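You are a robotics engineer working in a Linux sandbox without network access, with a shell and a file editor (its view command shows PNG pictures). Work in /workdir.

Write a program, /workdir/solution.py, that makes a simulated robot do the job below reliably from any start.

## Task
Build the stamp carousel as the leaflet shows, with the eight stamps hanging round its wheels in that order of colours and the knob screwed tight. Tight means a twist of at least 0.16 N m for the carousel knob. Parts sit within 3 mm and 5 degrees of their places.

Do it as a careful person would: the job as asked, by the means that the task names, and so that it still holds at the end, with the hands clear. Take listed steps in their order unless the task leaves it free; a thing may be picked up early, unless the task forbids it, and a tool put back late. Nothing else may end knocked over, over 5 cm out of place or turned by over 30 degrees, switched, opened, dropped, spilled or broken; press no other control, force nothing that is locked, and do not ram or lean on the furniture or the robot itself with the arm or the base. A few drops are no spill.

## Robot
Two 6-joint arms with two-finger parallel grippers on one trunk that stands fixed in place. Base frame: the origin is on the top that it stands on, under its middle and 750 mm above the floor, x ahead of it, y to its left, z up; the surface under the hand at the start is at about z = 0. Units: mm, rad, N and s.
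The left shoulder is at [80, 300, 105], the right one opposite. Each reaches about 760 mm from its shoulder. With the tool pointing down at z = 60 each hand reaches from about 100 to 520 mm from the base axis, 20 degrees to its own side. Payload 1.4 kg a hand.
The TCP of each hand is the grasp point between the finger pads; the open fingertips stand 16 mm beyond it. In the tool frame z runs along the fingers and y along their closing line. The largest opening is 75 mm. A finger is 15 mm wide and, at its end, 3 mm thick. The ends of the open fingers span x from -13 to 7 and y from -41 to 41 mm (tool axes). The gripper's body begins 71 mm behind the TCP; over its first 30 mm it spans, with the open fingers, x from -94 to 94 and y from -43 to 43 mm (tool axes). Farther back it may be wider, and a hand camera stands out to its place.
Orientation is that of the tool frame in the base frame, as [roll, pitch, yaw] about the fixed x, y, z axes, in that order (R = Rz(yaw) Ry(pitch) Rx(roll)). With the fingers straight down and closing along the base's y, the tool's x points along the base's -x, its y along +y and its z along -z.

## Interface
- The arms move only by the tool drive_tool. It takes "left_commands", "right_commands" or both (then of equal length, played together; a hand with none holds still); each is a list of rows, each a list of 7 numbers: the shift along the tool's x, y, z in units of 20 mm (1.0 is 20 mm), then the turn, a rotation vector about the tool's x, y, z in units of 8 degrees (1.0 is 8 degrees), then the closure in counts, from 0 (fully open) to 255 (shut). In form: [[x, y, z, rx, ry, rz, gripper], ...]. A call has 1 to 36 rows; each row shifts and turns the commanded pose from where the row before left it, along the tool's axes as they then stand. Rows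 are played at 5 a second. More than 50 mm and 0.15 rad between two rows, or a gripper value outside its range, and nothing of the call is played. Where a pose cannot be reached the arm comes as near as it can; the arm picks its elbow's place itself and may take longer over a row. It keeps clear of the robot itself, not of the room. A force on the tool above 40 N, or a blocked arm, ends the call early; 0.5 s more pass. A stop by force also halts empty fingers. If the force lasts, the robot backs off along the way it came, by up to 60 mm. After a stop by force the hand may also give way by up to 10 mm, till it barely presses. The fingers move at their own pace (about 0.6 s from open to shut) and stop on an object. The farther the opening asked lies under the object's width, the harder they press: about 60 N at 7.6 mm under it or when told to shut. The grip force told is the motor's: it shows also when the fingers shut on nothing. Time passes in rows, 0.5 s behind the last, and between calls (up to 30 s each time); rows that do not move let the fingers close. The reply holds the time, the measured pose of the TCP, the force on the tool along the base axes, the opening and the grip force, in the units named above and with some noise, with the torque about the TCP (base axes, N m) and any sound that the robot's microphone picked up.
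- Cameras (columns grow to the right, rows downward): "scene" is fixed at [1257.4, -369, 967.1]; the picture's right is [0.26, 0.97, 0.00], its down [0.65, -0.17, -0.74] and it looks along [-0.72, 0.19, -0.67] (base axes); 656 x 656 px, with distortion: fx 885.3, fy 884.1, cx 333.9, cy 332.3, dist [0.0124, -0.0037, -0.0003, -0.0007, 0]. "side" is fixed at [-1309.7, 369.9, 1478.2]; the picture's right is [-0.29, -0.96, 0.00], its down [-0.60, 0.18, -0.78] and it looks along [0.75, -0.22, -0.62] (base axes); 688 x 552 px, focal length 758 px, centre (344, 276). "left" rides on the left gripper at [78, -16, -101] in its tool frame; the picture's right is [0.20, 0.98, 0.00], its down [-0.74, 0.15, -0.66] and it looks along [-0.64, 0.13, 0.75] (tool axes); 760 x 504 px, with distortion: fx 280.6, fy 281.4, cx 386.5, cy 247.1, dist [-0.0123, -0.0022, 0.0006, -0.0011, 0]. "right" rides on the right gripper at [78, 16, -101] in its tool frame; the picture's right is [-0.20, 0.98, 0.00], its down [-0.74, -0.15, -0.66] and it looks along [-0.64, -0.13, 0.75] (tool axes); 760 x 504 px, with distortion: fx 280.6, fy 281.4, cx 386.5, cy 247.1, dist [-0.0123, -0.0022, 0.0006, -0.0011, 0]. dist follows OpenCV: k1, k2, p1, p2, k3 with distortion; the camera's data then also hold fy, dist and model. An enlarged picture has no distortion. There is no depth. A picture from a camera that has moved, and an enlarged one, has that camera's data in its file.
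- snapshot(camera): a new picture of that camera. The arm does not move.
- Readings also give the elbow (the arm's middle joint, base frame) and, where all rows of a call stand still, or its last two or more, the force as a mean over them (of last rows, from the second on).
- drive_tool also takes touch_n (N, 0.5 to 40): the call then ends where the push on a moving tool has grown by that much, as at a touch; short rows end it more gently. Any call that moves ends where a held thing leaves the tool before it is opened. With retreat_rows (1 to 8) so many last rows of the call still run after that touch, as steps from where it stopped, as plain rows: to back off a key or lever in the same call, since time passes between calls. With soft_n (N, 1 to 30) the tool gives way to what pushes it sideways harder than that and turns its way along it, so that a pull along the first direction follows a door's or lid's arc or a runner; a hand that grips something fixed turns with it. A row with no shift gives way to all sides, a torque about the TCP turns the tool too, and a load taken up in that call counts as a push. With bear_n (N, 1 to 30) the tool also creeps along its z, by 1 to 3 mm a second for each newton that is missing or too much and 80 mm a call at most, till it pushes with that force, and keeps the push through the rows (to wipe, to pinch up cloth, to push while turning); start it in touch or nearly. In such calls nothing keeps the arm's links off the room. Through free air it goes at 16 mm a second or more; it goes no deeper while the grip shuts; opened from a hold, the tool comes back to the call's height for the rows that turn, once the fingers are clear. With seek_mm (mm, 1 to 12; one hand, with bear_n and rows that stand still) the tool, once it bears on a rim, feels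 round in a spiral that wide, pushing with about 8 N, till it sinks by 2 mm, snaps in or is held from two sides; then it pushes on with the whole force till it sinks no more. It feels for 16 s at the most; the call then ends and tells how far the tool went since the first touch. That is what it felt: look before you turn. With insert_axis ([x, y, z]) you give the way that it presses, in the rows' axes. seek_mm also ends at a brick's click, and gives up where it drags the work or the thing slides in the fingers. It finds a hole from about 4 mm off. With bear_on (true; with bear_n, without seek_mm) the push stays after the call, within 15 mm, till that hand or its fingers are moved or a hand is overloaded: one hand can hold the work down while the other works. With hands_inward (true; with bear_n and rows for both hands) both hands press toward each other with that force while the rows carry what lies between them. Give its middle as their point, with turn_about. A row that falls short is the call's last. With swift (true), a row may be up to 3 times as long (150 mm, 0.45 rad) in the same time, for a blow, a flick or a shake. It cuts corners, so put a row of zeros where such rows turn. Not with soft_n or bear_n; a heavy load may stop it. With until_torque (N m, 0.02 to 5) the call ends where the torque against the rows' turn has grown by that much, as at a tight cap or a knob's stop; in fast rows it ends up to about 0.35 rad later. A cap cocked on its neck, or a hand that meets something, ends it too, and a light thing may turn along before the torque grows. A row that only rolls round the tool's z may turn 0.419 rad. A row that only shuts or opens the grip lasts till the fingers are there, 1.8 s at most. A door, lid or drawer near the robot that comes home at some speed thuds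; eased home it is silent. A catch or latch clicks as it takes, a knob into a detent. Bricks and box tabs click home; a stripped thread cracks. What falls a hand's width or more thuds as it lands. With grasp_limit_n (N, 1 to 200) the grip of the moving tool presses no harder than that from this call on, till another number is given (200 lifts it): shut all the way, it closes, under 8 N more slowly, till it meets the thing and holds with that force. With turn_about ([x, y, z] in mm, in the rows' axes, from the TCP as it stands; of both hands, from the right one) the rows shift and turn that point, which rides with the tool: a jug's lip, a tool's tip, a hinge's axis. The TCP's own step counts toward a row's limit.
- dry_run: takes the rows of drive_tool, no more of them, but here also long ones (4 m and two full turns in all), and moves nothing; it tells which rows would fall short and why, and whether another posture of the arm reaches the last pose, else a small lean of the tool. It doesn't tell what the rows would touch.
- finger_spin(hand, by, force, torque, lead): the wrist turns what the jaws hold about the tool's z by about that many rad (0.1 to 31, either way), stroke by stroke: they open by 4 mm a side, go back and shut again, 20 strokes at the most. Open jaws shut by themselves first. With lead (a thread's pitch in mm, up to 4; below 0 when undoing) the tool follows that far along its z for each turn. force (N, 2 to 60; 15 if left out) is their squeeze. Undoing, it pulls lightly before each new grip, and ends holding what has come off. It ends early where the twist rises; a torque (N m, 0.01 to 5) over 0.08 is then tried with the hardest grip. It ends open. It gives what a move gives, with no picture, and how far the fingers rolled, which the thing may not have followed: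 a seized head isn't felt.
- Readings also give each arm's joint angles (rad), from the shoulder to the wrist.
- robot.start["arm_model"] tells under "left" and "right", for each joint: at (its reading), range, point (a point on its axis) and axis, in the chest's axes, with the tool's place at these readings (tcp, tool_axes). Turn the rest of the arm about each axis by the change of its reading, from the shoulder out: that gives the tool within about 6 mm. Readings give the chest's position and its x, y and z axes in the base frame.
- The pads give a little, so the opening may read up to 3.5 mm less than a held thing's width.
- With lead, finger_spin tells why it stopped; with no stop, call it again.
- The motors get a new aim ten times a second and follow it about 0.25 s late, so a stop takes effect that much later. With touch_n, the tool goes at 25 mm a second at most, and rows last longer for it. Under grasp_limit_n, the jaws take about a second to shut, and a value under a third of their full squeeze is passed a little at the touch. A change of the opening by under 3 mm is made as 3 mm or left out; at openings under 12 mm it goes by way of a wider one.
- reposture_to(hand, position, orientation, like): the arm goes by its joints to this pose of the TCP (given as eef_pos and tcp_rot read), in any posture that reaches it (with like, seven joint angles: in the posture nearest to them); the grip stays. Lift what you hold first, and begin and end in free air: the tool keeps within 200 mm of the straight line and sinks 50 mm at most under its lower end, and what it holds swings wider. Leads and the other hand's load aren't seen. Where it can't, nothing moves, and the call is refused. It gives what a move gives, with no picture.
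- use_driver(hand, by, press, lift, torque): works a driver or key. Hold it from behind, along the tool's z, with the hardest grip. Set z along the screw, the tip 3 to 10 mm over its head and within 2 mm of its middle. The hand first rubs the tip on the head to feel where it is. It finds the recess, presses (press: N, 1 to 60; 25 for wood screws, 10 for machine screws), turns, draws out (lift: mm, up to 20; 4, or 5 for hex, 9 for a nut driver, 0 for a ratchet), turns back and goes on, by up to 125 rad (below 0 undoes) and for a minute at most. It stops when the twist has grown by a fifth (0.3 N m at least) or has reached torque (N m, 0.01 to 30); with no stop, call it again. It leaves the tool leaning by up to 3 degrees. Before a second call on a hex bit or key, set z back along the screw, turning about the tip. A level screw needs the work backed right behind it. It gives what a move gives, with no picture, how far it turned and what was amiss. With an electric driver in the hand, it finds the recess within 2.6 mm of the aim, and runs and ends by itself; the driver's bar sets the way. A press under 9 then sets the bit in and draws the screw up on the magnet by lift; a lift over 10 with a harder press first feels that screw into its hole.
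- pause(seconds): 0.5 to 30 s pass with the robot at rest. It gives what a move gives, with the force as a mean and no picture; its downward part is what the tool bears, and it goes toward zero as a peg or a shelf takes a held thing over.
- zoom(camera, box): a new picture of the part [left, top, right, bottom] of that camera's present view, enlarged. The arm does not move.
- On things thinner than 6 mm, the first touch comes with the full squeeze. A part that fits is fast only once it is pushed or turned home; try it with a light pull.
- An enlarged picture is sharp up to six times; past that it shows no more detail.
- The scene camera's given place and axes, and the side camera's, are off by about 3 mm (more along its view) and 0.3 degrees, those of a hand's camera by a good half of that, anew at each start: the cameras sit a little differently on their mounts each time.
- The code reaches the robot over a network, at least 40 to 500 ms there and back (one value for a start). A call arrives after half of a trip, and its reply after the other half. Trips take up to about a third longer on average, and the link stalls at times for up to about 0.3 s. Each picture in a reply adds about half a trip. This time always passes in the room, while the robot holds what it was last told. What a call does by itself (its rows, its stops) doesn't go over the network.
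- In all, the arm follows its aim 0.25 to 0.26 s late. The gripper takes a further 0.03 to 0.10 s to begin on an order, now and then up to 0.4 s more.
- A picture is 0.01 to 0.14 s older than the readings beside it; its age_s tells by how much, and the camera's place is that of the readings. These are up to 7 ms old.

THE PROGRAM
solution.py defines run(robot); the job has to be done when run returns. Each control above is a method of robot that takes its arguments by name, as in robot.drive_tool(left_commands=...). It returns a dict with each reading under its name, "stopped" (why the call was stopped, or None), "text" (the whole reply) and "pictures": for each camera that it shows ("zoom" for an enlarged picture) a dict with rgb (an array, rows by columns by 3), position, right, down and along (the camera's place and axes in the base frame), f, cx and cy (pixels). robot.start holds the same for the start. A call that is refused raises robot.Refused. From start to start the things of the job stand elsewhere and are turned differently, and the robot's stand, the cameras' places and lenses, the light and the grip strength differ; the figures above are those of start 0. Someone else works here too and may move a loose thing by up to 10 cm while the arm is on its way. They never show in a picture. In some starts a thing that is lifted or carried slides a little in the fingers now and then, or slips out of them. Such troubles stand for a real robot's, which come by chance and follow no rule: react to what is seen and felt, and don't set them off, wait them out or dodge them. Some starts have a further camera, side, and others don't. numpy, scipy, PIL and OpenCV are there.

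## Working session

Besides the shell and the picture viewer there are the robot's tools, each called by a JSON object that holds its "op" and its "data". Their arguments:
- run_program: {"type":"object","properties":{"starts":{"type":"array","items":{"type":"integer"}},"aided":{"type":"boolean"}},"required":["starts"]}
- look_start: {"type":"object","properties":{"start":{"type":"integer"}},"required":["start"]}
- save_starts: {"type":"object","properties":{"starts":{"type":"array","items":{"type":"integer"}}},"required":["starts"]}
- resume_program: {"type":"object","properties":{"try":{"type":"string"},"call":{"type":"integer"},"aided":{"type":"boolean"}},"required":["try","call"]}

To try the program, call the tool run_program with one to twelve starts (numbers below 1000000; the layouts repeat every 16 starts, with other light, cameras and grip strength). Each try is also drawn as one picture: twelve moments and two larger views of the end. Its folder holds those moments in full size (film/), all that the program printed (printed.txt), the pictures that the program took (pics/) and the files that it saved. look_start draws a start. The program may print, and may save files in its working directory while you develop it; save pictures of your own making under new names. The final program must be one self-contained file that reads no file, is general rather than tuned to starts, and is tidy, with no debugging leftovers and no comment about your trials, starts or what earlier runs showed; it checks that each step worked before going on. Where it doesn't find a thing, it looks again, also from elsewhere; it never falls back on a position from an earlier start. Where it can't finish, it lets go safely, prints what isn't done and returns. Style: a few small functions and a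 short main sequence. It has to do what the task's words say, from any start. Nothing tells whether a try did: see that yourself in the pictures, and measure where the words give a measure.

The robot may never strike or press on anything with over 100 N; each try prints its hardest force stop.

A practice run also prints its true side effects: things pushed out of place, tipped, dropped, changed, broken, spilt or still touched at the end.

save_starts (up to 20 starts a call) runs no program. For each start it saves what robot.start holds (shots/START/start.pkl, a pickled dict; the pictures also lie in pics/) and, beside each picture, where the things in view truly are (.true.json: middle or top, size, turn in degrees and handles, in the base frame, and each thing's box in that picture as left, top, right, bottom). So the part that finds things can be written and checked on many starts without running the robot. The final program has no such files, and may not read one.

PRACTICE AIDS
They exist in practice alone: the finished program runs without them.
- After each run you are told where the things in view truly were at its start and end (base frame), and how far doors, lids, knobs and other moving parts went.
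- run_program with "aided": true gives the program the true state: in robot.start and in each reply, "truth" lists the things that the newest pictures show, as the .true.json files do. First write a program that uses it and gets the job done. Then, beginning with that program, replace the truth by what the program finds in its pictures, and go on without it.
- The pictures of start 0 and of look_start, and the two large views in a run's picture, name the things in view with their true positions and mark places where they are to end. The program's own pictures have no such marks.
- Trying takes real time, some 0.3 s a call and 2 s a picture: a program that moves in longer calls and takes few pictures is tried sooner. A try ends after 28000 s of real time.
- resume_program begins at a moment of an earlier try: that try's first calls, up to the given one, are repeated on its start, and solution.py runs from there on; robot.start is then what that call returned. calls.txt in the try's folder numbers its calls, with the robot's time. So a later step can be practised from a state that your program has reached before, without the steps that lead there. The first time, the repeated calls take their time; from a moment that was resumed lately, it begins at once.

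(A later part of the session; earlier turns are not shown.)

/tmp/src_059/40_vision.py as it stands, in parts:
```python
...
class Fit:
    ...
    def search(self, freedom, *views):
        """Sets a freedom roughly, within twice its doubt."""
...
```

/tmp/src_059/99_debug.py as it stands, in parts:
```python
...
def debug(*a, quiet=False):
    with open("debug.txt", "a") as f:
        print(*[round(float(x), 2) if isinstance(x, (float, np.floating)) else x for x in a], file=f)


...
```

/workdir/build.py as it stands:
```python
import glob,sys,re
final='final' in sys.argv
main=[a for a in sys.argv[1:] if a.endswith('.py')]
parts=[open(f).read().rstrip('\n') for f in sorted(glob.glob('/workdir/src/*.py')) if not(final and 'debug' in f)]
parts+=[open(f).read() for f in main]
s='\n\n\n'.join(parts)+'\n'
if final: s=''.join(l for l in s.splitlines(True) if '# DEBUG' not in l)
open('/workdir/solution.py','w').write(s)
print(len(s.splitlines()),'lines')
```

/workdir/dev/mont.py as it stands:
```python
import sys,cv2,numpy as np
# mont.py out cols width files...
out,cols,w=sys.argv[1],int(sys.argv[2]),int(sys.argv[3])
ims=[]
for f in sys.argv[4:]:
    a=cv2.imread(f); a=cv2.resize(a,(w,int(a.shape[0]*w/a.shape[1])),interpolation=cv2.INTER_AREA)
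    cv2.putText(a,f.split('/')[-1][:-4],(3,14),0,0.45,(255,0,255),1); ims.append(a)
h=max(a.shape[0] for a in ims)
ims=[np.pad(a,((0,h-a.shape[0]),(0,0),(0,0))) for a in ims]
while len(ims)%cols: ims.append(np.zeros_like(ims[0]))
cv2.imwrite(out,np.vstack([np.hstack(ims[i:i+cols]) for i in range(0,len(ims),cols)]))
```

```bash
cd /workdir; grep -v "^route\|truth\|candidates" runs/060_start5009/debug.txt | cut -c1-200
```

```text
carousel [0 4 0] 1.22
measure right [0.81 0.79 0.   0.  ] [-3.7] [-0.7 -5.  -2.5 -0.1  0.7  0. ] [ 3.3 -0.6 -3.1  0.6  0.1 -0.1]
load left 0.73 [-0.05  0.23  0.02] [-0.04 -0.09 -0.43]
  crept 8 8 [ 0.62 -0.15 -2.09]
measure right [0.82 0.81 0.   0.  ] [-0.06] [-0.2  0.3 -3.6 -0.1  0.7  0. ] [ 6.4 -0.6  0.8  0.3 -0.1  0.2]
   CHECK red 0.9 0.92 [0.32 0.14 0.  ] [-0.09 -1.29  0.24]
   CHECK green 0.98 1.0 [ 1.07  0.01 -0.61] [-0.45 -0.11  0.24]
   CHECK blue 0.92 0.89 [ 0.28  0.05 -0.16] [0.65 1.48 0.23]
   CHECK black 0.88 0.89 [-0.15 -1.11  0.13] [-5.48  0.15  0.3 ]
found small wheel [ 536.51 -201.69   15.99] [ 0. -0.  1.] 0.96
found white [ 404.61 -329.09   39.76] [-0.  0.  1.] 0.96
found purple [ 495.72 -310.98   39.41] [-0.  0.  1.] 0.93
found orange [206.78  10.04  21.19] [ 0.25 -0.96 -0.07] 0.89
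found yellow [99.51 -1.86 21.17] [ 0.58 -0.81 -0.08] 0.82
found tube [ 627.17 -275.82   32.05] [0. 0. 1.] 1.0
found knob [ 665.94 -228.3    15.85] [0. 0. 1.] 1.0
plan yellow 34.73 left (28, 9) 95.0 351.62 False
   outline points 175
spot left [0.82 0.46] [ 2.06 -0.87  3.8 ] in hand [-9.53 -0.58 88.53] [0.77]
  crept 2 2 [-0.89  0.1   1.21]
   outline points 227
spot left [0.85] [ 0.78 -1.13 -0.78] in hand [-7.24 -0.63 43.29] [0.77]
  crept 5 6 [-0.35 -0.06  0.  ]
   outline points 251
spot left [0.8] [0.65 0.22 0.46] in hand [-6.54  0.31 11.06] [0.71]
gripped left 8.0 9 23.5 off [-0.33  0.47 -0.67]
load left 0.74 [-0.04  0.01  0.1 ] [ 0.01 -0.31  1.04]
load left 0.78 [ 0.49 -0.14 -0.1 ] [ 0.03  3.76 -0.08]
   outline points 95
spot right [0.91] [-3.44  2.45 -2.25] in hand [ 10.55   8.9  113.62] [0.]
  crept 2 2 [-0.87 -0.54 -0.36]
   outline points 148
spot right [0.9] [ 0.16 -0.45  2.79] in hand [ 6.81 -1.63 61.08] [0.]
  crept 5 10 [ 0.43 -0.18 -3.86]
   outline points 174
spot right [0.9] [ 0.21  0.01 -0.44] in hand [11.69  2.5  32.49] [0.]
  crept 1 4 [-0.16 -0.16 -0.93]
gripped right 22.5 24 24.1 off [0.36 0.98 0.32]
load right 0.94 [0.09 0.35 0.53] [-0.02  0.24 -0.03]
measure right [0.95 0.81 0.98 0.69] [ 0.7  0.1 -0.5 -0.2  0.5 -0.1] [-0.15] [ 1.  -0.4  6.4  0.3 -0.3  0. ] [ 2.3  0.5 -8.1  0.2  0.4  0.2]
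before the slot [51.17  3.06 13.75]
  crept 4 5 [0.11 0.59 0.25]
measure right [0.86 0.81 0.84 0.66] [ 0.1  0.1 -0.1  0.   0.5 -0.1] [0.12] [ 0.5  0.3 -0.1  0.  -0.1  0. ] [ 1.5  0.1 -8.5  0.2  0.5  0.1]
before the slot [27.93 -0.37  7.63]
  crept 2 2 [-0.01 -0.69 -0.16]
  crept 2 2 [ 0.18 -0.06  0.54]
  crept 3 3 [ 0.01 -0.04 -0.02]
measure right [0.82 0.8  0.94 0.61] [-0.2 -0.1  0.3 -0.1  0.8 -0.1] [-0.5] [-1.2  1.1  0.4 -0.  -0.  -0. ] [ 2.6 -1.1 -9.5  0.3  0.6 -0.1]
in the slot -0.11 -0.85 6.96 [ 0.   -0.04 -0.03]
  crept 2 2 [-0.33 -0.04 -0.43]
measure right [0.85 0.79 0.   0.  ] [0.07] [ 0.  -0.2 -0.7 -0.1 -0.   0. ] [ 2.2 -0.5 -8.9  0.4  0.6 -0.1]
   CHECK yellow 0.9 0.83 [ 0.78  0.17 -0.61] [0.19 1.24 0.06]
=== state 08 call 753 time 1316.4 1354.1 real 977
```

```bash
cd /workdir && nproc && free -g | head -2 && python3 build.py && rm -rf /tmp/src_061 && cp -r src /tmp/src_061; python3 -c "print([(s,s%16) for s in (6002,6004,6005,6007,6009,6010,6013,6015)])"
```

```text
2
               total        used        free      shared  buff/cache   available
Mem:               3           0           3           0           0           3
2175 lines
[(6002, 2), (6004, 4), (6005, 5), (6007, 7), (6009, 9), (6010, 10), (6013, 13), (6015, 15)]
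```

{"op": "run_program", "data": {"starts": [6002,6004,6005,6007,6009,6010,6013,6015], "aided": true}}

```text
start 6002: the program ran to its end; ended at 1814 s after 1221 calls; force stops 0; side effects: none; picture: runs/061_start6002/film.png
truly, at the start (base frame, mm): carousel foot middle [371.0, -48.0, 91.0], turned -47.0 degrees; spacer tube middle [82.0, 131.0, 28.0], turned 122.0 degrees; large stamp wheel middle [313.0, 123.0, 19.0], turned 135.0 degrees; urgent stamp middle [443.0, -225.0, 43.0], turned -41.0 degrees; shipped stamp middle [173.0, -25.0, 43.0], turned -45.0 degrees; checked stamp middle [450.0, -316.0, 43.0], turned -41.0 degrees; draft stamp middle [173.0, 67.0, 43.0], turned -45.0 degrees; void stamp middle [109.0, 68.0, 43.0], turned -62.0 degrees; spacer tube middle [645.0, -92.0, 8.0], turned -39.0 degrees; small stamp wheel middle [547.0, -164.0, 19.0], turned -41.0 degrees; filed stamp middle [214.0, 6.0, 43.0], turned -112.0 degrees; received stamp middle [400.0, -274.0, 43.0], turned -41.0 degrees; export stamp middle [492.0, -267.0, 43.0], turned -41.0 degrees; carousel knob middle [704.0, -240.0, 12.0], turned -129.0 degrees; tape roll middle [403.0, 382.0, 24.0], turned -135.0 degrees; right stamp board middle [521.0, -233.0, 12.0], turned -41.0 degrees
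truly, at the end (base frame, mm): carousel foot middle [372.0, -48.0, 91.0], turned -47.0 degrees; spacer tube middle [373.0, -49.0, 46.0], turned -30.0 degrees; large stamp wheel middle [372.0, -49.0, 84.0], turned 92.0 degrees; urgent stamp middle [331.0, -81.0, 65.0], turned -19.0 degrees; shipped stamp middle [390.0, -98.0, 65.0], turned -59.0 degrees; checked stamp middle [425.0, -47.0, 65.0], turned -55.0 degrees; draft stamp middle [387.0, 1.0, 65.0], turned -40.0 degrees; void stamp middle [329.0, -20.0, 65.0], turned -23.0 degrees; spacer tube middle [373.0, -49.0, 123.0], turned -74.0 degrees; small stamp wheel middle [373.0, -48.0, 161.0], turned -53.0 degrees; filed stamp middle [342.0, -72.0, 142.0], turned -132.0 degrees; received stamp middle [408.0, -63.0, 142.0], turned -34.0 degrees; export stamp middle [368.0, -11.0, 142.0], turned 6.0 degrees; carousel knob middle [372.0, -48.0, 185.0], turned -97.0 degrees; left stamp board middle [205.0, 99.0, 12.0], turned -45.0 degrees; tape roll middle [403.0, 382.0, 24.0], turned -135.0 degrees
The carousel is built and its knob is tight.

start 6004: the program ran to its end; ended at 1605 s after 1204 calls; force stops 0; side effects: none; picture: runs/061_start6004/film.png
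truly, at the start (base frame, mm): carousel foot middle [271.0, 133.0, 91.0], turned -177.0 degrees; spacer tube middle [254.0, 459.0, 28.0], turned 148.0 degrees; large stamp wheel middle [421.0, 320.0, 19.0], turned 7.0 degrees; urgent stamp middle [284.0, -68.0, 43.0], turned -93.0 degrees; shipped stamp middle [186.0, 279.0, 43.0], turned 16.0 degrees; checked stamp middle [215.0, -129.0, 43.0], turned -93.0 degrees; draft stamp middle [265.0, 256.0, 43.0], turned 72.0 degrees; void stamp middle [315.0, 291.0, 43.0], turned 85.0 degrees; spacer tube middle [246.0, -196.0, 36.0], turned -93.0 degrees; small stamp wheel middle [415.0, -69.0, 19.0], turned -6.0 degrees; filed stamp middle [219.0, 331.0, 43.0], turned -101.0 degrees; received stamp middle [219.0, -64.0, 43.0], turned -93.0 degrees; export stamp middle [430.0, -213.0, 43.0], turned -25.0 degrees; carousel knob middle [373.0, -274.0, 12.0], turned 74.0 degrees; left stamp board middle [315.0, 325.0, 12.0], turned -90.0 degrees; ballpoint pen middle [271.0, -320.0, 4.0], turned -172.0 degrees
truly, at the end (base frame, mm): carousel foot middle [270.0, 133.0, 91.0], turned -177.0 degrees; spacer tube middle [270.0, 134.0, 123.0], turned 64.0 degrees; large stamp wheel middle [271.0, 134.0, 84.0], turned -20.0 degrees; urgent stamp middle [256.0, 184.0, 65.0], turned -85.0 degrees; shipped stamp middle [218.0, 135.0, 65.0], turned -9.0 degrees; checked stamp middle [253.0, 85.0, 65.0], turned -63.0 degrees; draft stamp middle [311.0, 101.0, 65.0], turned 53.0 degrees; void stamp middle [313.0, 162.0, 65.0], turned -13.0 degrees; spacer tube middle [270.0, 133.0, 46.0], turned -72.0 degrees; small stamp wheel middle [271.0, 134.0, 161.0], turned -44.0 degrees; filed stamp middle [260.0, 170.0, 142.0],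 turned 172.0 degrees; received stamp middle [243.0, 105.0, 142.0], turned -78.0 degrees; export stamp middle [307.0, 124.0, 142.0], turned -3.0 degrees; carousel knob middle [270.0, 133.0, 185.0], turned 149.0 degrees; left stamp board middle [315.0, 325.0, 12.0], turned -90.0 degrees; right stamp board middle [325.0, -135.0, 12.0], turned -93.0 degrees
truly, parts that move: file cover turns from 0 (shut) to 178 (open) degrees: -0 at the start, -0 to -0 on the way, -0 at the end
The carousel is built and its knob is tight.

start 6005: the program ran to its end; ended at 2024 s after 1186 calls; force stops 0; side effects: none; picture: runs/061_start6005/film.png
truly, at the start (base frame, mm): carousel foot middle [376.0, -35.0, 91.0], turned -135.0 degrees; spacer tube middle [201.0, 75.0, 36.0], turned -89.0 degrees; large stamp wheel middle [238.0, 172.0, 19.0], turned -36.0 degrees; urgent stamp middle [432.0, -222.0, 43.0], turned -45.0 degrees; shipped stamp middle [187.0, -11.0, 43.0], turned -36.0 degrees; checked stamp middle [641.0, -203.0, 43.0], turned 127.0 degrees; draft stamp middle [225.0, 24.0, 43.0], turned 12.0 degrees; void stamp middle [151.0, 80.0, 43.0], turned 59.0 degrees; spacer tube middle [504.0, -334.0, 36.0], turned -45.0 degrees; small stamp wheel middle [540.0, -169.0, 19.0], turned -45.0 degrees; filed stamp middle [97.0, -83.0, 14.0], turned -31.0 degrees; received stamp middle [387.0, -268.0, 43.0], turned -45.0 degrees; export stamp middle [712.0, -249.0, 35.0], turned -50.0 degrees; carousel knob middle [572.0, -275.0, 20.0], turned -45.0 degrees; tape roll middle [403.0, 382.0, 24.0], turned -135.0 degrees; right stamp board middle [510.0, -235.0, 12.0], turned -45.0 degrees
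truly, at the end (base frame, mm): carousel foot middle [376.0, -37.0, 91.0], turned -137.0 degrees; spacer tube middle [376.0, -38.0, 123.0], turned -124.0 degrees; large stamp wheel middle [377.0, -38.0, 84.0], turned -76.0 degrees; urgent stamp middle [324.0, -50.0, 65.0], turned -20.0 degrees; shipped stamp middle [372.0, -90.0, 65.0], turned -69.0 degrees; checked stamp middle [425.0, -58.0, 65.0], turned -146.0 degrees; draft stamp middle [410.0, 2.0, 65.0], turned 3.0 degrees; void stamp middle [348.0, 8.0, 65.0], turned 43.0 degrees; spacer tube middle [376.0, -38.0, 46.0], turned 30.0 degrees; small stamp wheel middle [376.0, -38.0, 161.0], turned -77.0 degrees; filed stamp middle [339.0, -46.0, 142.0], turned -86.0 degrees; received stamp middle [402.0, -66.0, 142.0], turned -80.0 degrees; export stamp middle [387.0, -1.0, 142.0], turned -6.0 degrees; carousel knob middle [376.0, -37.0, 185.0], turned -7.0 degrees; left stamp board middle [198.0, 117.0, 12.0], turned -36.0 degrees; tape roll middle [403.0, 382.0, 24.0], turned -135.0 degrees
The carousel is built and its knob is tight.

start 6007: the program ran to its end; ended at 1522 s after 1209 calls; force stops 0; side effects: none; picture: runs/061_start6007/film.png
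truly, at the start (base frame, mm): carousel foot middle [313.0, -4.0, 91.0], turned -94.0 degrees; spacer tube middle [241.0, 269.0, 36.0], turned 99.0 degrees; large stamp wheel middle [388.0, 184.0, 19.0], turned 2.0 degrees; urgent stamp middle [437.0, -314.0, 43.0], turned -133.0 degrees; shipped stamp middle [205.0, 160.0, 43.0], turned -90.0 degrees; checked stamp middle [193.0, -268.0, 43.0], turned -80.0 degrees; draft stamp middle [255.0, 318.0, 43.0], turned 26.0 degrees; void stamp middle [85.0, 167.0, 14.0], turned 78.0 degrees; spacer tube middle [391.0, -307.0, 36.0], turned 17.0 degrees; small stamp wheel middle [398.0, -189.0, 19.0], turned -148.0 degrees; filed stamp middle [270.0, 160.0, 43.0], turned -90.0 degrees; received stamp middle [181.0, -204.0, 43.0], turned -80.0 degrees; export stamp middle [257.0, -256.0, 43.0], turned -80.0 degrees; carousel knob middle [329.0, -316.0, 20.0], turned -80.0 degrees; left stamp board middle [315.0, 225.0, 12.0], turned -90.0 degrees; right stamp board middle [301.0, -248.0, 12.0], turned -80.0 degrees
truly, at the end (base frame, mm): carousel foot middle [304.0, 3.0, 91.0], turned -104.0 degrees; spacer tube middle [304.0, 2.0, 123.0], turned 67.0 degrees; large stamp wheel middle [305.0, 3.0, 84.0], turned -32.0 degrees; urgent stamp middle [277.0, -41.0, 65.0], turned -93.0 degrees; shipped stamp middle [338.0, -37.0, 65.0], turned -106.0 degrees; checked stamp middle [354.0, 22.0, 65.0], turned -102.0 degrees; draft stamp middle [301.0, 55.0, 65.0], turned -75.0 degrees; void stamp middle [254.0, 15.0, 65.0], turned 110.0 degrees; spacer tube middle [304.0, 3.0, 46.0], turned 0.0 degrees; small stamp wheel middle [305.0, 2.0, 161.0], turned -152.0 degrees; filed stamp middle [284.0, -30.0, 142.0], turned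 -110.0 degrees; received stamp middle [344.0, 2.0, 142.0], turned -35.0 degrees; export stamp middle [286.0, 36.0, 142.0], turned -73.0 degrees; carousel knob middle [304.0, 3.0, 185.0], turned -31.0 degrees; left stamp board middle [315.0, 225.0, 12.0], turned -90.0 degrees; right stamp board middle [301.0, -248.0, 12.0], turned -80.0 degrees
The carousel is built and its knob is tight.

start 6009: the program ran to its end; ended at 2213 s after 1392 calls; force stops 0; side effects: none; picture: runs/061_start6009/film.png
truly, at the start (base frame, mm): carousel foot middle [324.0, 116.0, 91.0], turned -80.0 degrees; spacer tube middle [202.0, 434.0, 28.0], turned 103.0 degrees; large stamp wheel middle [393.0, 308.0, 19.0], turned -93.0 degrees; urgent stamp middle [273.0, -106.0, 43.0], turned -86.0 degrees; shipped stamp middle [151.0, 260.0, 35.0], turned 127.0 degrees; checked stamp middle [213.0, -175.0, 43.0], turned -86.0 degrees; draft stamp middle [279.0, 314.0, 43.0], turned -93.0 degrees; void stamp middle [204.0, 338.0, 43.0], turned 137.0 degrees; spacer tube middle [252.0, -237.0, 36.0], turned -86.0 degrees; small stamp wheel middle [440.0, -204.0, 19.0], turned -5.0 degrees; filed stamp middle [236.0, 249.0, 43.0], turned 29.0 degrees; received stamp middle [463.0, -92.0, 43.0], turned 41.0 degrees; export stamp middle [366.0, -115.0, 43.0], turned 85.0 degrees; carousel knob middle [342.0, -239.0, 20.0], turned -86.0 degrees; left stamp board middle [324.0, 312.0, 12.0], turned -93.0 degrees; ballpoint pen middle [271.0, -320.0, 4.0], turned -172.0 degrees
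truly, at the end (base frame, mm): carousel foot middle [324.0, 116.0, 91.0], turned -80.0 degrees; spacer tube middle [324.0, 116.0, 123.0], turned 13.0 degrees; large stamp wheel middle [324.0, 115.0, 84.0], turned -142.0 degrees; urgent stamp middle [326.0, 63.0, 65.0], turned -63.0 degrees; shipped stamp middle [374.0, 101.0, 65.0], turned 63.0 degrees; checked stamp middle [353.0, 159.0, 65.0], turned -46.0 degrees; draft stamp middle [292.0, 157.0, 65.0], turned -167.0 degrees; void stamp middle [275.0, 98.0, 65.0], turned 121.0 degrees; spacer tube middle [324.0, 116.0, 46.0], turned -45.0 degrees; small stamp wheel middle [324.0, 116.0, 161.0], turned 2.0 degrees; filed stamp middle [325.0, 77.0, 142.0], turned 35.0 degrees; received stamp middle [356.0, 136.0, 142.0], turned 65.0 degrees; export stamp middle [290.0, 134.0, 142.0], turned 94.0 degrees; carousel knob middle [324.0, 116.0, 185.0], turned -29.0 degrees; left stamp board middle [324.0, 312.0, 12.0], turned -93.0 degrees; right stamp board middle [322.0, -167.0, 12.0], turned -86.0 degrees
The carousel is built and its knob is tight.

start 6010: the program ran to its end; ended at 207 s after 139 calls; force stops 0; side effects: none; picture: runs/061_start6010/film.png
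truly, at the start (base frame, mm): carousel foot middle [378.0, 160.0, 91.0], turned -111.0 degrees; spacer tube middle [257.0, 502.0, 28.0], turned -107.0 degrees; large stamp wheel middle [424.0, 347.0, 19.0], turned 10.0 degrees; urgent stamp middle [291.0, -46.0, 43.0], turned -85.0 degrees; shipped stamp middle [135.0, 317.0, 14.0], turned 80.0 degrees; checked stamp middle [232.0, -115.0, 43.0], turned -85.0 degrees; draft stamp middle [264.0, 319.0, 43.0], turned -71.0 degrees; void stamp middle [307.0, 400.0, 43.0], turned 159.0 degrees; spacer tube middle [272.0, -177.0, 36.0], turned -85.0 degrees; small stamp wheel middle [441.0, -22.0, 19.0], turned -8.0 degrees; filed stamp middle [249.0, 386.0, 43.0], turned 7.0 degrees; received stamp middle [384.0, -132.0, 43.0], turned -17.0 degrees; export stamp middle [436.0, -197.0, 43.0], turned -71.0 degrees; carousel knob middle [466.0, -122.0, 20.0], turned -32.0 degrees; ballpoint pen middle [321.0, -270.0, 4.0], turned -172.0 degrees; left stamp board middle [365.0, 375.0, 12.0], turned -90.0 degrees
truly, at the end (base frame, mm): carousel foot middle [334.0, 188.0, 91.0], turned -110.0 degrees; spacer tube middle [261.0, 505.0, 28.0], turned -118.0 degrees; large stamp wheel middle [424.0, 347.0, 19.0], turned 10.0 degrees; urgent stamp middle [291.0, -46.0, 43.0], turned -85.0 degrees; shipped stamp middle [135.0, 317.0, 14.0], turned 80.0 degrees; checked stamp middle [232.0, -115.0, 43.0], turned -85.0 degrees; draft stamp middle [264.0, 319.0, 43.0], turned -71.0 degrees; void stamp middle [307.0, 400.0, 43.0], turned 159.0 degrees; spacer tube middle [272.0, -177.0, 36.0], turned -85.0 degrees; small stamp wheel middle [441.0, -22.0, 19.0], turned -8.0 degrees; filed stamp middle [249.0, 386.0, 43.0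], turned 7.0 degrees; received stamp middle [384.0, -132.0, 43.0], turned -17.0 degrees; export stamp middle [436.0, -197.0, 43.0], turned -71.0 degrees; carousel knob middle [466.0, -122.0, 20.0], turned -32.0 degrees; left stamp board middle [365.0, 375.0, 12.0], turned -90.0 degrees; right stamp board middle [341.0, -107.0, 12.0], turned -85.0 degrees
truly, parts that move: file cover turns from 0 (shut) to 178 (open) degrees: -0 at the start, -0 to -0 on the way, -0 at the end
Trouble: the carousel is not where it was
Trouble: the carousel is not where it was
Trouble: the carousel is not where it was
Trouble: the carousel is not where it was
Trouble: the carousel is not where it was
Not done (the carousel is not where it was). Not fitted: tube, tube, large wheel, small wheel, black, blue, green, orange, purple, red, white, yellow, knob. The knob may not be tight.

start 6013: the program ran to its end; ended at 1462 s after 1191 calls; force stops 0; side effects: none; picture: runs/061_start6013/film.png
truly, at the start (base frame, mm): carousel foot middle [307.0, -75.0, 91.0], turned 132.0 degrees; spacer tube middle [103.0, 64.0, 36.0], turned -147.0 degrees; large stamp wheel middle [262.0, 156.0, 19.0], turned -42.0 degrees; urgent stamp middle [460.0, -219.0, 43.0], turned -45.0 degrees; shipped stamp middle [203.0, 63.0, 43.0], turned 88.0 degrees; checked stamp middle [460.0, -311.0, 43.0], turned -45.0 degrees; draft stamp middle [142.0, 96.0, 43.0], turned 136.0 degrees; void stamp middle [109.0, 8.0, 43.0], turned -126.0 degrees; spacer tube middle [643.0, -242.0, 36.0], turned -120.0 degrees; small stamp wheel middle [590.0, -133.0, 19.0], turned -108.0 degrees; filed stamp middle [130.0, -115.0, 14.0], turned -32.0 degrees; received stamp middle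 [414.0, -265.0, 43.0], turned -45.0 degrees; export stamp middle [506.0, -265.0, 43.0], turned -45.0 degrees; carousel knob middle [686.0, -271.0, 12.0], turned -109.0 degrees; tape roll middle [403.0, 382.0, 24.0], turned -135.0 degrees; right stamp board middle [537.0, -233.0, 12.0], turned -45.0 degrees
truly, at the end (base frame, mm): carousel foot middle [307.0, -76.0, 91.0], turned 132.0 degrees; spacer tube middle [308.0, -76.0, 46.0], turned -105.0 degrees; large stamp wheel middle [308.0, -76.0, 84.0], turned -95.0 degrees; urgent stamp middle [352.0, -49.0, 65.0], turned -34.0 degrees; shipped stamp middle [295.0, -25.0, 65.0], turned 92.0 degrees; checked stamp middle [256.0, -72.0, 65.0], turned -16.0 degrees; draft stamp middle [288.0, -124.0, 65.0], turned 79.0 degrees; void stamp middle [347.0, -110.0, 65.0], turned -119.0 degrees; spacer tube middle [308.0, -76.0, 123.0], turned -71.0 degrees; small stamp wheel middle [308.0, -76.0, 161.0], turned -119.0 degrees; filed stamp middle [340.0, -56.0, 142.0], turned -77.0 degrees; received stamp middle [274.0, -57.0, 142.0], turned -42.0 degrees; export stamp middle [308.0, -115.0, 142.0], turned 12.0 degrees; carousel knob middle [307.0, -76.0, 185.0], turned -48.0 degrees; left stamp board middle [216.0, 105.0, 12.0], turned -42.0 degrees; tape roll middle [403.0, 382.0, 24.0], turned -135.0 degrees
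The carousel is built and its knob is tight.

start 6015: the program ran to its end; ended at 1574 s after 1253 calls; force stops 0; side effects: none; picture: runs/061_start6015/film.png
truly, at the start (base frame, mm): carousel foot middle [336.0, -58.0, 91.0], turned -39.0 degrees; spacer tube middle [106.0, 92.0, 36.0], turned -45.0 degrees; large stamp wheel middle [253.0, 147.0, 19.0], turned -45.0 degrees; urgent stamp middle [444.0, -214.0, 43.0], turned -41.0 degrees; shipped stamp middle [159.0, 80.0, 43.0], turned 73.0 degrees; checked stamp middle [451.0, -306.0, 43.0], turned -41.0 degrees; draft stamp middle [216.0, 23.0, 43.0], turned -7.0 degrees; void stamp middle [117.0, 42.0, 43.0], turned -168.0 degrees; spacer tube middle [651.0, -290.0, 28.0], turned 77.0 degrees; small stamp wheel middle [606.0, -148.0, 19.0], turned 39.0 degrees; filed stamp middle [27.0, 157.0, 14.0], turned 55.0 degrees; received stamp middle [401.0, -263.0, 43.0], turned -41.0 degrees; export stamp middle [493.0, -257.0, 43.0], turned -41.0 degrees; carousel knob middle [587.0, -259.0, 20.0], turned -41.0 degrees; tape roll middle [403.0, 382.0, 24.0], turned -135.0 degrees; right stamp board middle [523.0, -223.0, 12.0], turned -41.0 degrees
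truly, at the end (base frame, mm): carousel foot middle [337.0, -59.0, 91.0], turned -40.0 degrees; spacer tube middle [337.0, -59.0, 46.0], turned -35.0 degrees; large stamp wheel middle [337.0, -59.0, 84.0], turned -74.0 degrees; urgent stamp middle [286.0, -73.0, 65.0], turned -18.0 degrees; shipped stamp middle [335.0, -111.0, 65.0], turned 31.0 degrees; checked stamp middle [387.0, -78.0, 65.0], turned 36.0 degrees; draft stamp middle [369.0, -18.0, 65.0], turned -5.0 degrees; void stamp middle [308.0, -16.0, 65.0], turned -113.0 degrees; spacer tube middle [337.0, -59.0, 123.0], turned 121.0 degrees; small stamp wheel middle [337.0, -59.0, 161.0], turned 46.0 degrees; filed stamp middle [299.0, -70.0, 142.0], turned 72.0 degrees; received stamp middle [364.0, -86.0, 142.0], turned -64.0 degrees; export stamp middle [346.0, -22.0, 142.0], turned -3.0 degrees; carousel knob middle [337.0, -59.0, 185.0], turned -1.0 degrees; left stamp board middle [205.0, 99.0, 12.0], turned -45.0 degrees; tape roll middle [403.0, 382.0, 24.0], turned -135.0 degrees
The carousel is built and its knob is tight.
```

```bash
cd /workdir; grep -v "candidates" runs/061_start6010/debug.txt | cut -c1-220 | grep -v "^route" | sed -n 1,100p; ls runs/061_start6010/dbg | tail -40 | tr '\n' ' '
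```

```text
first sight [np.float64(0.9389312977099237), np.float64(0.8585858585858586)]
calibrated [384.79 165.28] [0.56] [-0.01  0.19 -0.22 -0.71 -2.81  2.35] [ 0.    0.3  -0.2   0.06 -0.   -0.  ]
calibrated [381.3 147.8] [1.56 1.25] [ 0.1   0.14 -0.33 -0.97 -0.08  6.76] [-0.    0.3  -0.2   0.06  0.   -0.  ]
calibrated [384.45 153.31] [1.96 1.48 0.4 ] [ 0.14 -0.04 -0.32 -0.5  -1.18  5.26] [ 0.    0.3  -0.2   0.06 -0.    0.  ]
calibrated [368.9 182. ] [ 5.87 11.19  4.55 17.73] [-0.63  0.22 -1.94 -0.62 -3.78 -2.52] [-0.    0.3  -0.2   0.06  0.    0.  ]
calibrated [384.45 153.31] [1.96 1.48 0.4 ] [ 0.14 -0.04 -0.32 -0.5  -1.18  5.26] [ 0.    0.3  -0.2   0.06 -0.    0.  ]
calibrated [380.16 169.29] [2.01 1.62 0.69 0.68] [ 0.06 -0.13 -0.38 -0.74 -1.31  4.28] [-0.32 -0.39 -0.27  2.54  5.84  4.35]
calibrated [369.32 173.08] [1.96 1.68 0.86 1.9  2.43] [-0.21 -0.13 -0.52 -0.63 -1.25  4.09] [-1.01  0.12 -0.08  1.68  2.58 -1.35]
calibrated [355.69 175.12] [3.89 7.5  4.34 1.71 2.3  6.47 8.4  3.05 3.11] [ 0.31 -3.78 -2.27  3.44 -2.37  3.51] [-0.73  0.46  0.32  0.88  1.39 -1.54]
calibrated [361.96 174.24] [3.25 5.02 1.99 1.46 2.16 6.62 3.03 3.1 ] [ 0.11 -3.07 -2.01  2.63 -2.05  2.68] [-1.03  0.48  0.28  0.82  1.45 -1.45]
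calibrated [366.02 175.16] [1.97 1.68 0.94 1.42 2.09 3.09 3.12] [-0.27 -0.12 -0.57 -0.61 -1.27  3.97] [-1.23  0.47  0.22  0.81  1.48 -1.36]
found large wheel [414.54 363.39  16.98] [-0.01 -0.    1.  ] 0.97
found small wheel [468.15 -34.97  15.66] [0. 0. 1.] 0.93
found orange [236.71 402.61  39.14] [-0. -0.  1.] 0.94
found red [317.07 -52.86  39.22] [0. 0. 1.] 0.94
found purple [ 461.06 -213.64   37.33] [0. 0. 1.] 0.93
found black [295.82 418.6   39.23] [ 0. -0.  1.] 0.92
found blue [ 410.38 -146.13   37.54] [ 0. -0.  1.] 0.91
found yellow [254.33 333.82  38.8 ] [-0. -0.  1.] 0.89
found white [298.41 317.81  38.82] [ 0. -0.  1.] 0.89
found green [ 221.31 -125.4    39.19] [ 0. -0.  1.] 0.86
found tube [240.01 515.53  31.17] [-0. -0.  1.] 1.0
found tube [ 294.04 -189.79   31.31] [0. 0. 1.] 1.0
found knob [ 491.73 -138.69   14.39] [0. 0. 1.] 1.0
=== state 01 call 60 time 74.9 109.8 real 211
plan tube 14.04 left (45, 18) 35.0 40.0 False
   outline points 113
spot left [1.] [-1.15  4.17  0.56] in hand [  6.03   3.6  101.74] [0.93 0.82]
  crept 2 2 [-0.33  0.47  0.54]
   outline points 147
spot left [1.] [ 1.62 -0.36 -0.32] in hand [ 8.73 -0.69 54.83] [0.   0.71]
  crept 5 5 [ 0.59  0.15 -0.11]
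   outline points 168
spot left [1.] [-0.42 -0.16 -0.72] in hand [10.29 -0.07 23.14] [0. 0.]
gripped left 16.8 18 23.3 off [-0.11  0.36 -0.93]
load left 0.99 [-0.18  1.49  0.06] [-0.1  -0.26 -0.23]
AGAIN 0.01
measure left [0.07 0.69 0.96 0.4 ] [  8.2  14.8 -11.4   0.7   0.3   0. ] [-0.2  0.2 -2.1 -0.4 -1.6 -0.1] [ 2.3 -6.9  0.  -0.4 -0.2 -0.1]
   truth carousel[334, 188, 91]t0y-110 spacer[381, 161, 230]t1y-178
TROUBLE the carousel is not where it was 86
=== state trouble0 call 86 time 164.5 109.8 real 286
carousel [8 0 0] 1.07
AGAIN 0.28
measure left [0.31 0.   0.97 0.  ] [-1.2  9.8 -1.4 -0.5  0.3  0. ] [ 0.6 -0.  -2.2 -0.4 -1.1 -0.1] [0. 0. 0. 0. 0. 0.]
   truth carousel[334, 188, 91]t0y-110
TROUBLE the carousel is not where it was 95
=== state trouble1 call 95 time 167.1 169.2 real 298
carousel [0 0 0] 1.04
AGAIN 0.29
measure left [0.31 0.   0.98 0.  ] [-4.  10.9 -4.6 -0.3  0.3 -0. ] [ 0.6  0.  -2.2 -0.4 -1.1 -0.1] [0. 0. 0. 0. 0. 0.]
   truth carousel[334, 188, 91]t0y-110
TROUBLE the carousel is not where it was 104
=== state trouble2 call 104 time 171.7 173.8 real 309
carousel [0 4 0] 1.07
AGAIN 0.28
measure left [0.39 0.42 0.97 0.02] [ -9.6   9.  -13.   -0.6   0.4   0. ] [ 1.  -0.2 -2.2 -0.3 -0.9 -0.1] [ 4.6  1.1  2.3  0.2  1.  -0.2]
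   truth carousel[334, 188, 91]t0y-110
TROUBLE the carousel is not where it was 113
=== state trouble3 call 113 time 176.2 178.3 real 320
carousel [ 0 -4  0] 1.03
AGAIN 0.3
measure left [0.23 0.   0.97 0.  ] [-2.  10.7 -2.9 -0.3  0.2  0. ] [ 0.6 -0.  -2.2 -0.4 -1.2 -0.1] [0. 0. 0. 0. 0. 0.]
   truth carousel[334, 188, 91]t0y-110
TROUBLE the carousel is not where it was 122
=== state trouble4 call 122 time 180.7 182.8 real 331
  crept 8 8 [-2.49 -2.54 -5.35]
001_first_sight.jpg 002_first_sight.jpg 003_bearings.jpg 004_bearings.jpg 005_bearings.jpg 006_bearings.jpg 007_bearings.jpg 008_bearings.jpg 009_survey.jpg 010_survey.jpg 011_survey.jpg 012_survey.jpg 013_survey.jpg 014_survey.jpg 015_survey.jpg 016_survey.jpg 017_survey.jpg 018_survey.jpg 019_survey.jpg 020_survey.jpg 021_spot.jpg 022_spot.jpg 023_spot.jpg 024_load.jpg 025_measure.jpg 026_measure.jpg 027_measure.jpg 028_measure.jpg 029_measure.jpg 030_measure.jpg 031_measure.jpg 032_measure.jpg 033_measure.jpg 034_measure.jpg 
```

View /workdir/runs/061_start6010/film.png

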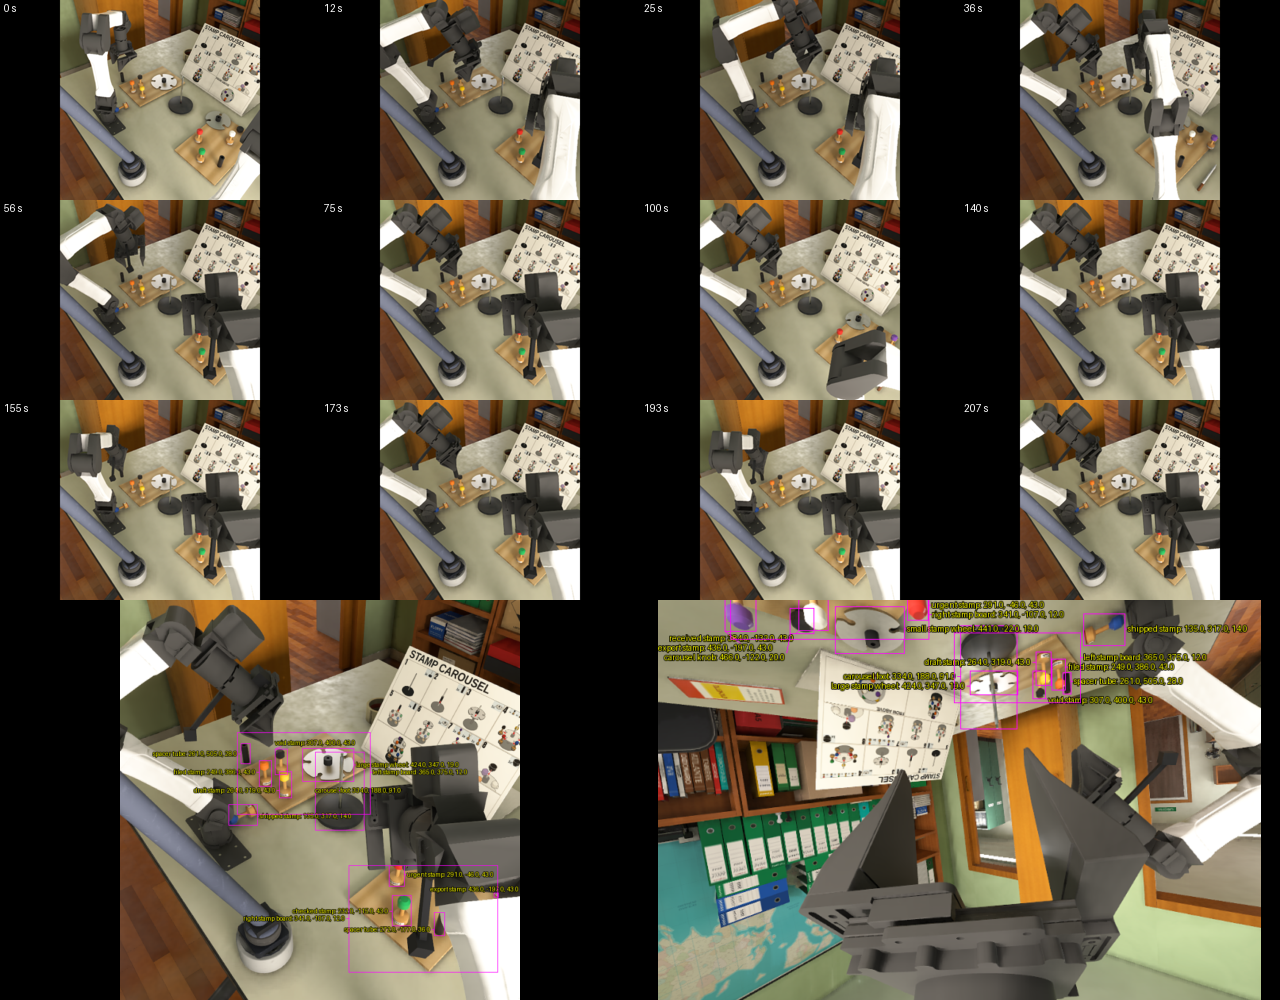

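```bash
cd /workdir && sed -n 1,26p runs/061_start6010/calls.txt | cut -c1-170; grep "^route\|SOUND" runs/061_start6010/debug.txt | head -12; python3 dev/mont.py /tmp/m.png 4 450 runs/061_start6010/dbg/00[1-8]*.jpg; ls runs/061_start6010/ runs/061_start6010/film
```

```text
1 0.8 s drive_tool
2 0.9 s zoom
3 1.7 s drive_tool
4 1.7 s zoom
5 7.1 s drive_tool
6 7.2 s zoom
7 12.2 s drive_tool
8 12.2 s zoom
9 14.8 s drive_tool
10 14.9 s zoom
11 17.8 s drive_tool
12 17.8 s zoom
13 22.4 s drive_tool
14 22.4 s zoom
15 25.1 s drive_tool
16 25.2 s zoom
17 30.2 s drive_tool
18 32.6 s drive_tool
19 32.7 s zoom
20 36.2 s drive_tool
21 36.2 s zoom
22 40.4 s drive_tool
23 46.2 s drive_tool
24 46.2 s zoom
25 46.3 s zoom
26 50.8 s drive_tool
route left 1 83.3
route left 1 80.98
route left 1 94.65
route left 1 99.04
route left 1 81.46
route right 1 82.96
route right 1 90.59
route right 1 84.26
route left 1 63.07
route left 1 70.47
route left 1 70.39
route left 1 52.39
runs/061_start6010/:
calls.txt
dbg
debug.txt
film
film.png
pics
printed.txt
solution.py
state_01.pkl
state_trouble0.pkl
state_trouble1.pkl
state_trouble2.pkl
state_trouble3.pkl
state_trouble4.pkl

runs/061_start6010/film:
00_0s.png
01_12s.png
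02_25s.png
03_36s.png
04_56s.png
05_75s.png
06_100s.png
07_140s.png
08_155s.png
09_173s.png
10_193s.png
11_207s.png
```

View /tmp/m.png

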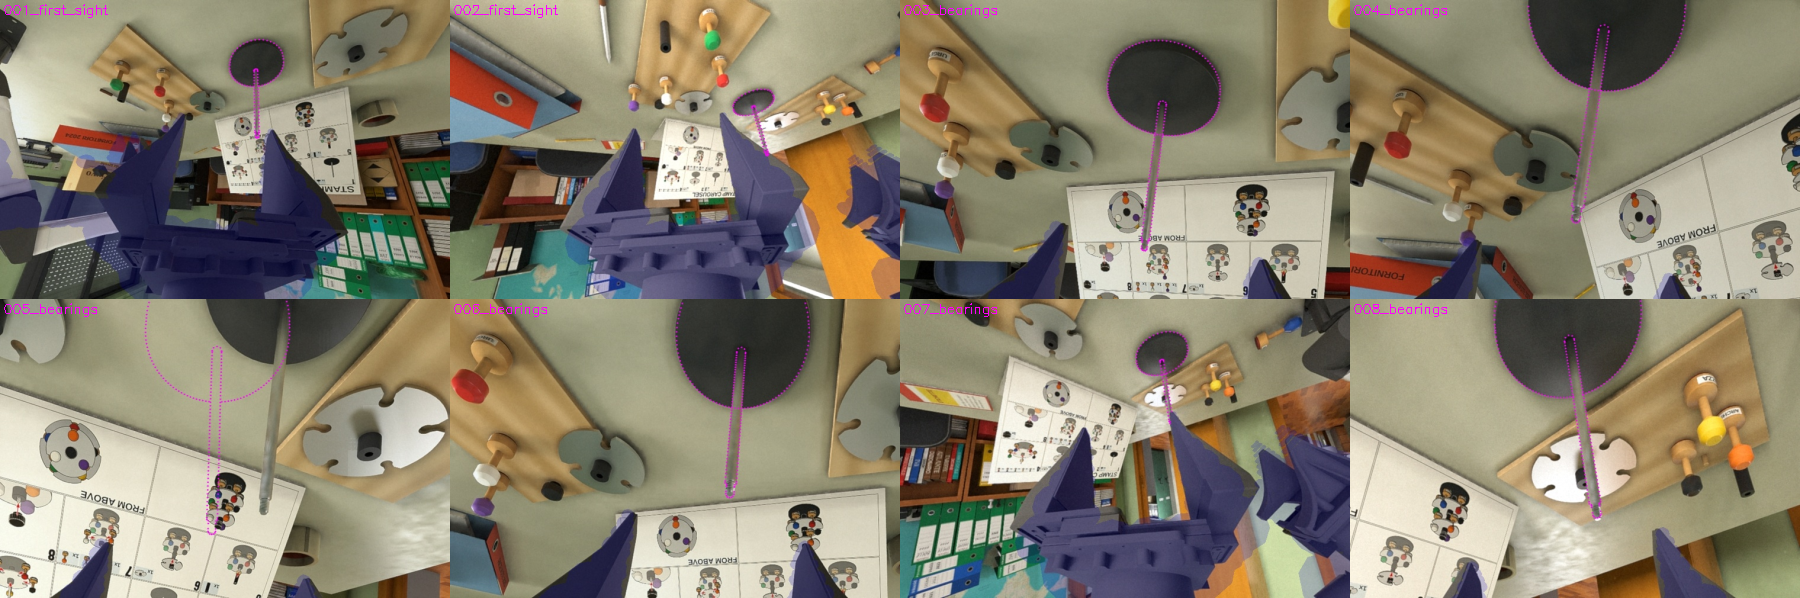

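```bash
cd /workdir && cat > dev/footmoves.py <<'EOF'
import sys,re,glob,math
for d in sorted(glob.glob(f'/workdir/runs/{sys.argv[1]}_start*')):
    last=None; ctx=[]
    for i,l in enumerate(open(d+'/debug.txt')):
        if l.startswith(('plan','=== state','stroke','knob height','over the','in the slot','before the')): ctx=(ctx+[l.strip()[:60]])[-2:]
        m=re.search(r'carousel\[(-?\d+), (-?\d+), (-?\d+)\]t(\w+)y(-?\d+)',l)
        if m:
            p=(int(m[1]),int(m[2]),int(m[5]))
            if last and (math.dist(p[:2],last[:2])>2.5 or abs(p[2]-last[2])>2 or m[4] not in('0','None')): print(d[-9:],i+1,last,p,'tilt',m[4],ctx)
            last=p
EOF
python3 dev/footmoves.py 061; python3 dev/footmoves.py 059; python3 dev/footmoves.py 055
```

```text
start6007 799 (313, -3, -93) (304, 3, -104) tilt 0 ['knob height 12 174.42 25 0', 'knob height 15 173.62 25 0']
start5011 821 (339, -50, -144) (340, -55, -150) tilt 0 ['knob height 18 172.78 25 0', 'knob height 19 172.69 25 1']
```

```bash
cd /workdir && cat src/45_find.py
```

```text
# ---------------------------------------------------------------- finding things

STEP, TILE = 4, 15
UNSHIFTED = np.zeros((1, 1, 3))
GRID = np.stack(np.meshgrid(np.arange(-80, 820, STEP), np.arange(-690, 690, STEP), [4], indexing="ij"), -1)[:, :, 0]


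def resting(shape, rest, place, yaw):
    """A part at rest on a surface at the place; yaw is where its top points if it lies."""
    R = rot(yaw * Z) @ rot(rest[0] * Y)
    return Part(shape, frame(R, place + rest[1] * Z - shape.height / 2 * R[:, 2]))


def scan(view, shape, rest, blur=2.5):
    """For each place of GRID: how well the shape at rest fits there (NaN if out of view), and at which yaw."""
    lying = abs(np.sin(rest[0])) > 0.5
    yaws = np.arange(0, 180 if shape is TUBE else 360, 15) * DEG if lying else [0.0]
    middles = GRID + rest[1] * Z
    seen = view.sees(middles) & (norm(middles - view.eye(), axis=2) < 750)
    fits, turns = np.full(seen.shape, np.nan), np.zeros(seen.shape)
    for i, j in product(*(range(0, n, TILE) for n in seen.shape)):
        tile = np.s_[i:i + TILE, j:j + TILE]
        places = middles[tile][seen[tile]]
        if len(places):
            centre, scores = places.mean(0), []
            for yaw in yaws:
                R = rot(yaw * Z) @ rot(rest[0] * Y)
                points, tangents = shape.sketch((view.eye() - centre) @ R)
                scores.append(view.scores(centre + points @ R.T, tangents @ R.T, (places - centre)[:, None], blur))
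            fits[tile][seen[tile]], turns[tile][seen[tile]] = np.max(scores, 0), np.take(yaws, np.argmax(scores, 0))
    tone = view.tone_at(shape, GRID + (10 if shape is FOOT else rest[1]) * Z)
    if shape is KNOB:
        tone *= 1 - np.mean([view.tone_at(shape, middles + 32 * level(a)) for a in np.arange(8) * np.pi / 4], 0)
    return fits * (0.3 + 0.7 * maximum_filter(tone, 3)), turns


def peaks(fits, count):
    fits = np.nan_to_num(fits)
    cells = np.argwhere((fits == maximum_filter(fits, 7)) & (fits > 0.05))
    return sorted(map(tuple, cells), key=lambda c: -fits[c])[:count]


def fit_foot(view, foot):
    """Fits the foot in a view whose camera may be off by several degrees."""
    for sigma in ([10, 10, 10, 0.05, 0.05, 0], [3, 3, 3, 0.02, 0.02, 0]):
        foot = fit(view, foot, spread(sigma))
    return foot


def find_foot(view):
    """The best fit of the foot anywhere in a view that is not calibrated yet."""
    told, guesses = view.pose, []
    for error in np.arange(-7.5, 8, 2.5) * DEG:
        view.pose = told @ frame(rot(error * X))
        fits = scan(view, FOOT, FOOT.rests[0], 3)[0]
        for peak in peaks(fits, 2):
            guesses.append((fits[peak], resting(FOOT, FOOT.rests[0], GRID[peak], 0).moved(told @ inv(view.pose))))
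    view.pose = told
    found = [fit_foot(view, foot) for _, foot in sorted(guesses, key=lambda g: -g[0])[:6]]
    for foot in found:
        foot.score *= looks_right(view, foot)
    return max(found, key=lambda foot: foot.score, default=None)


def looks_right(view, part):
    """From 0 to 1: whether the part has its tone and, if it is all black, stands out from what is around it."""
    solid = part.cylinders()[-1:] if part.shape.slots else part.cylinders()[:1 if part.shape is FOOT else 2]
    inside, near, far = (view.silhouette(solid, margin) & view.mask for margin in (-2, 2, 6))
    own, around = (view.tone(part.shape)[area].sum(dtype=float) / (area.sum() + 1) for area in (inside, far & ~near))
    return np.clip(0.3 + 1.4 * own if part.shape is STAMP or part.shape.slots else 0.4 + own - around, 0.3, 1)


def turned_to_fit(view, wheel):
    """The wheel turned so that its slots lie on the picture's."""
    yaws = np.arange(-180, 180, 2 * wheel.shape.slots) * DEG / wheel.shape.slots
    turned = [wheel.turned(yaw) for yaw in yaws]
    points, tangents = wheel.shape.slotted_rim(1.5)
    return max(turned, key=lambda w: view.scores(apply(w.pose, points), tangents @ w.pose[:3, :3].T, UNSHIFTED, 2))


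def rest_doubt(part, reach):
    """How far a part at rest may be off."""
    lean = 0.07 if part.lying() or part.leaning() else 0.004
    return spread([reach] * 3 + [lean, lean, 0.02 * bool(part.shape.slots)], part.pose[:3, :3])


def fit_resting(view, guess):
    """Fits a part at rest, and rates the fit."""
    part = fit(view, guess, rest_doubt(guess, 4))
    if guess.shape.slots:
        part = fit(view, turned_to_fit(view, part), rest_doubt(part, 1))
    in_sight = view.sees(part.spine()).mean()
    part.score *= looks_right(view, part) * min(1, in_sight + 0.3)
    return part


def guesses(views, shape, rest, count):
    """The likeliest places of a shape at this rest, as two views agree on them."""
    fits, turns = np.nan_to_num(np.array([scan(view, shape, rest) for view in views])).swapaxes(0, 1)
    agreed = cv2.GaussianBlur(np.sort(maximum_filter(fits, (1, 3, 3)), 0)[-2:].mean(0), (0, 0), 1)
    found = []
    for i, j in peaks(agreed, count):
        yaw = turns[fits[:, i, j].argmax(), i, j]
        ends = (0, np.pi) if 1 < rest[0] < 2 and shape is not TUBE else (0,)
        found += [resting(shape, rest, GRID[i, j], yaw + end) for end in ends]
    return found


def nearest_views(views, part):
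    return sorted((v for v in views if v.sees(part.middle())), key=lambda v: norm(part.middle() - v.eye()))


def confirm(views, guess):
    """The guess placed and rated by the nearest views that show it, and its fits in those that agree."""
    fits = sorted(((fit_resting(v, guess), v) for v in nearest_views(views, guess)[:4]), key=lambda f: -f[0].score)
    if not fits:
        return guess, []
    best = fits[0][0]
    score = 0.6 * best.score + 0.4 * (fits[1][0].score if len(fits) > 1 else 0.4)
    fits = [(part, view) for part, view in fits if part.score >= 0.7 * best.score]
    weights, places = [np.diag([0.01, 0.01, 1])], [guess.middle()]
    for part, view in fits:
        ray = unit(part.middle() - view.eye())
        weights.append(np.eye(3) - 0.97 * np.outer(ray, ray))
        places.append(part.middle())
    middle = np.linalg.solve(sum(weights), sum(w @ p for w, p in zip(weights, places)))
    colour = np.median([v.colour(part.at(59), 6) / (v.colour(part.at(30), 2).mean() + 1) for part, v in fits], axis=0)
    return Part(guess.shape, shifted(best.pose, middle - best.middle()), guess.shape.name, colour, score), fits


def propped(views, part):
    """The part fitted in the nearest views as one that may lean far from its usual rest."""
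    for view in nearest_views(views, part)[:2]:
        guess = part
        for reach, lean in ((8, 0.18), (4, 0.1)):
            guess = fit(view, guess, spread([reach] * 3 + [lean, lean, 0], guess.pose[:3, :3]))
        yield guess


def find_parts(views, shape, count, known):
    """Up to count parts of the shape besides the known ones; they are then covered in the views."""
    found, doubtful = [], []

    def apart(part):
        inside = gaps_to(np.r_[part.middle(), 0][None], np.vstack([p.cylinders() for p in known])).min() < 3
        return not inside and all(norm(part.middle() - p.middle()) > 22 for p in found)

    def accept(candidates, least):
        for part, fits in sorted(candidates, key=lambda c: -c[0].score):
            if len(found) < count and part.score > least and apart(part):
                found.append(part)
                for fitted, view in fits:
                    view.cover(fitted.cylinders())

    for rest in shape.rests:
        if len(found) < count:
            candidates = [confirm(views, g) for g in guesses(views, shape, rest, count - len(found) + 5)]
            debug("candidates", shape.height, rest, np.array([c[0].score for c in candidates]))  # DEBUG
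            accept(candidates, 0.94 if shape is KNOB else 0.8)
            doubtful += candidates
    if len(found) < count:
        likeliest = sorted((part for part, _ in doubtful if apart(part)), key=lambda p: -p.score)
        doubtful += [confirm(views, g) for part in likeliest[:count - len(found) + 6] for g in propped(views, part)]
        debug("leaning", np.array([c[0].score for c in doubtful[-2 * (count - len(found) + 6):]]))  # DEBUG
    accept(doubtful, 0.6)
    return found


def name_stamps(stamps, names):
    """Gives each stamp the one of these colours that its head has, judged against its wooden neck."""
    misfit = np.log([s.colour + 0.05 for s in stamps])[:, None] - np.log([np.add(COLOURS[n], 0.05) for n in names])
    misfit -= 0.5 * misfit.mean(2, keepdims=True)
    for i, j in zip(*linear_sum_assignment((misfit ** 2).sum(2))):
        stamps[i].name = names[j]
```

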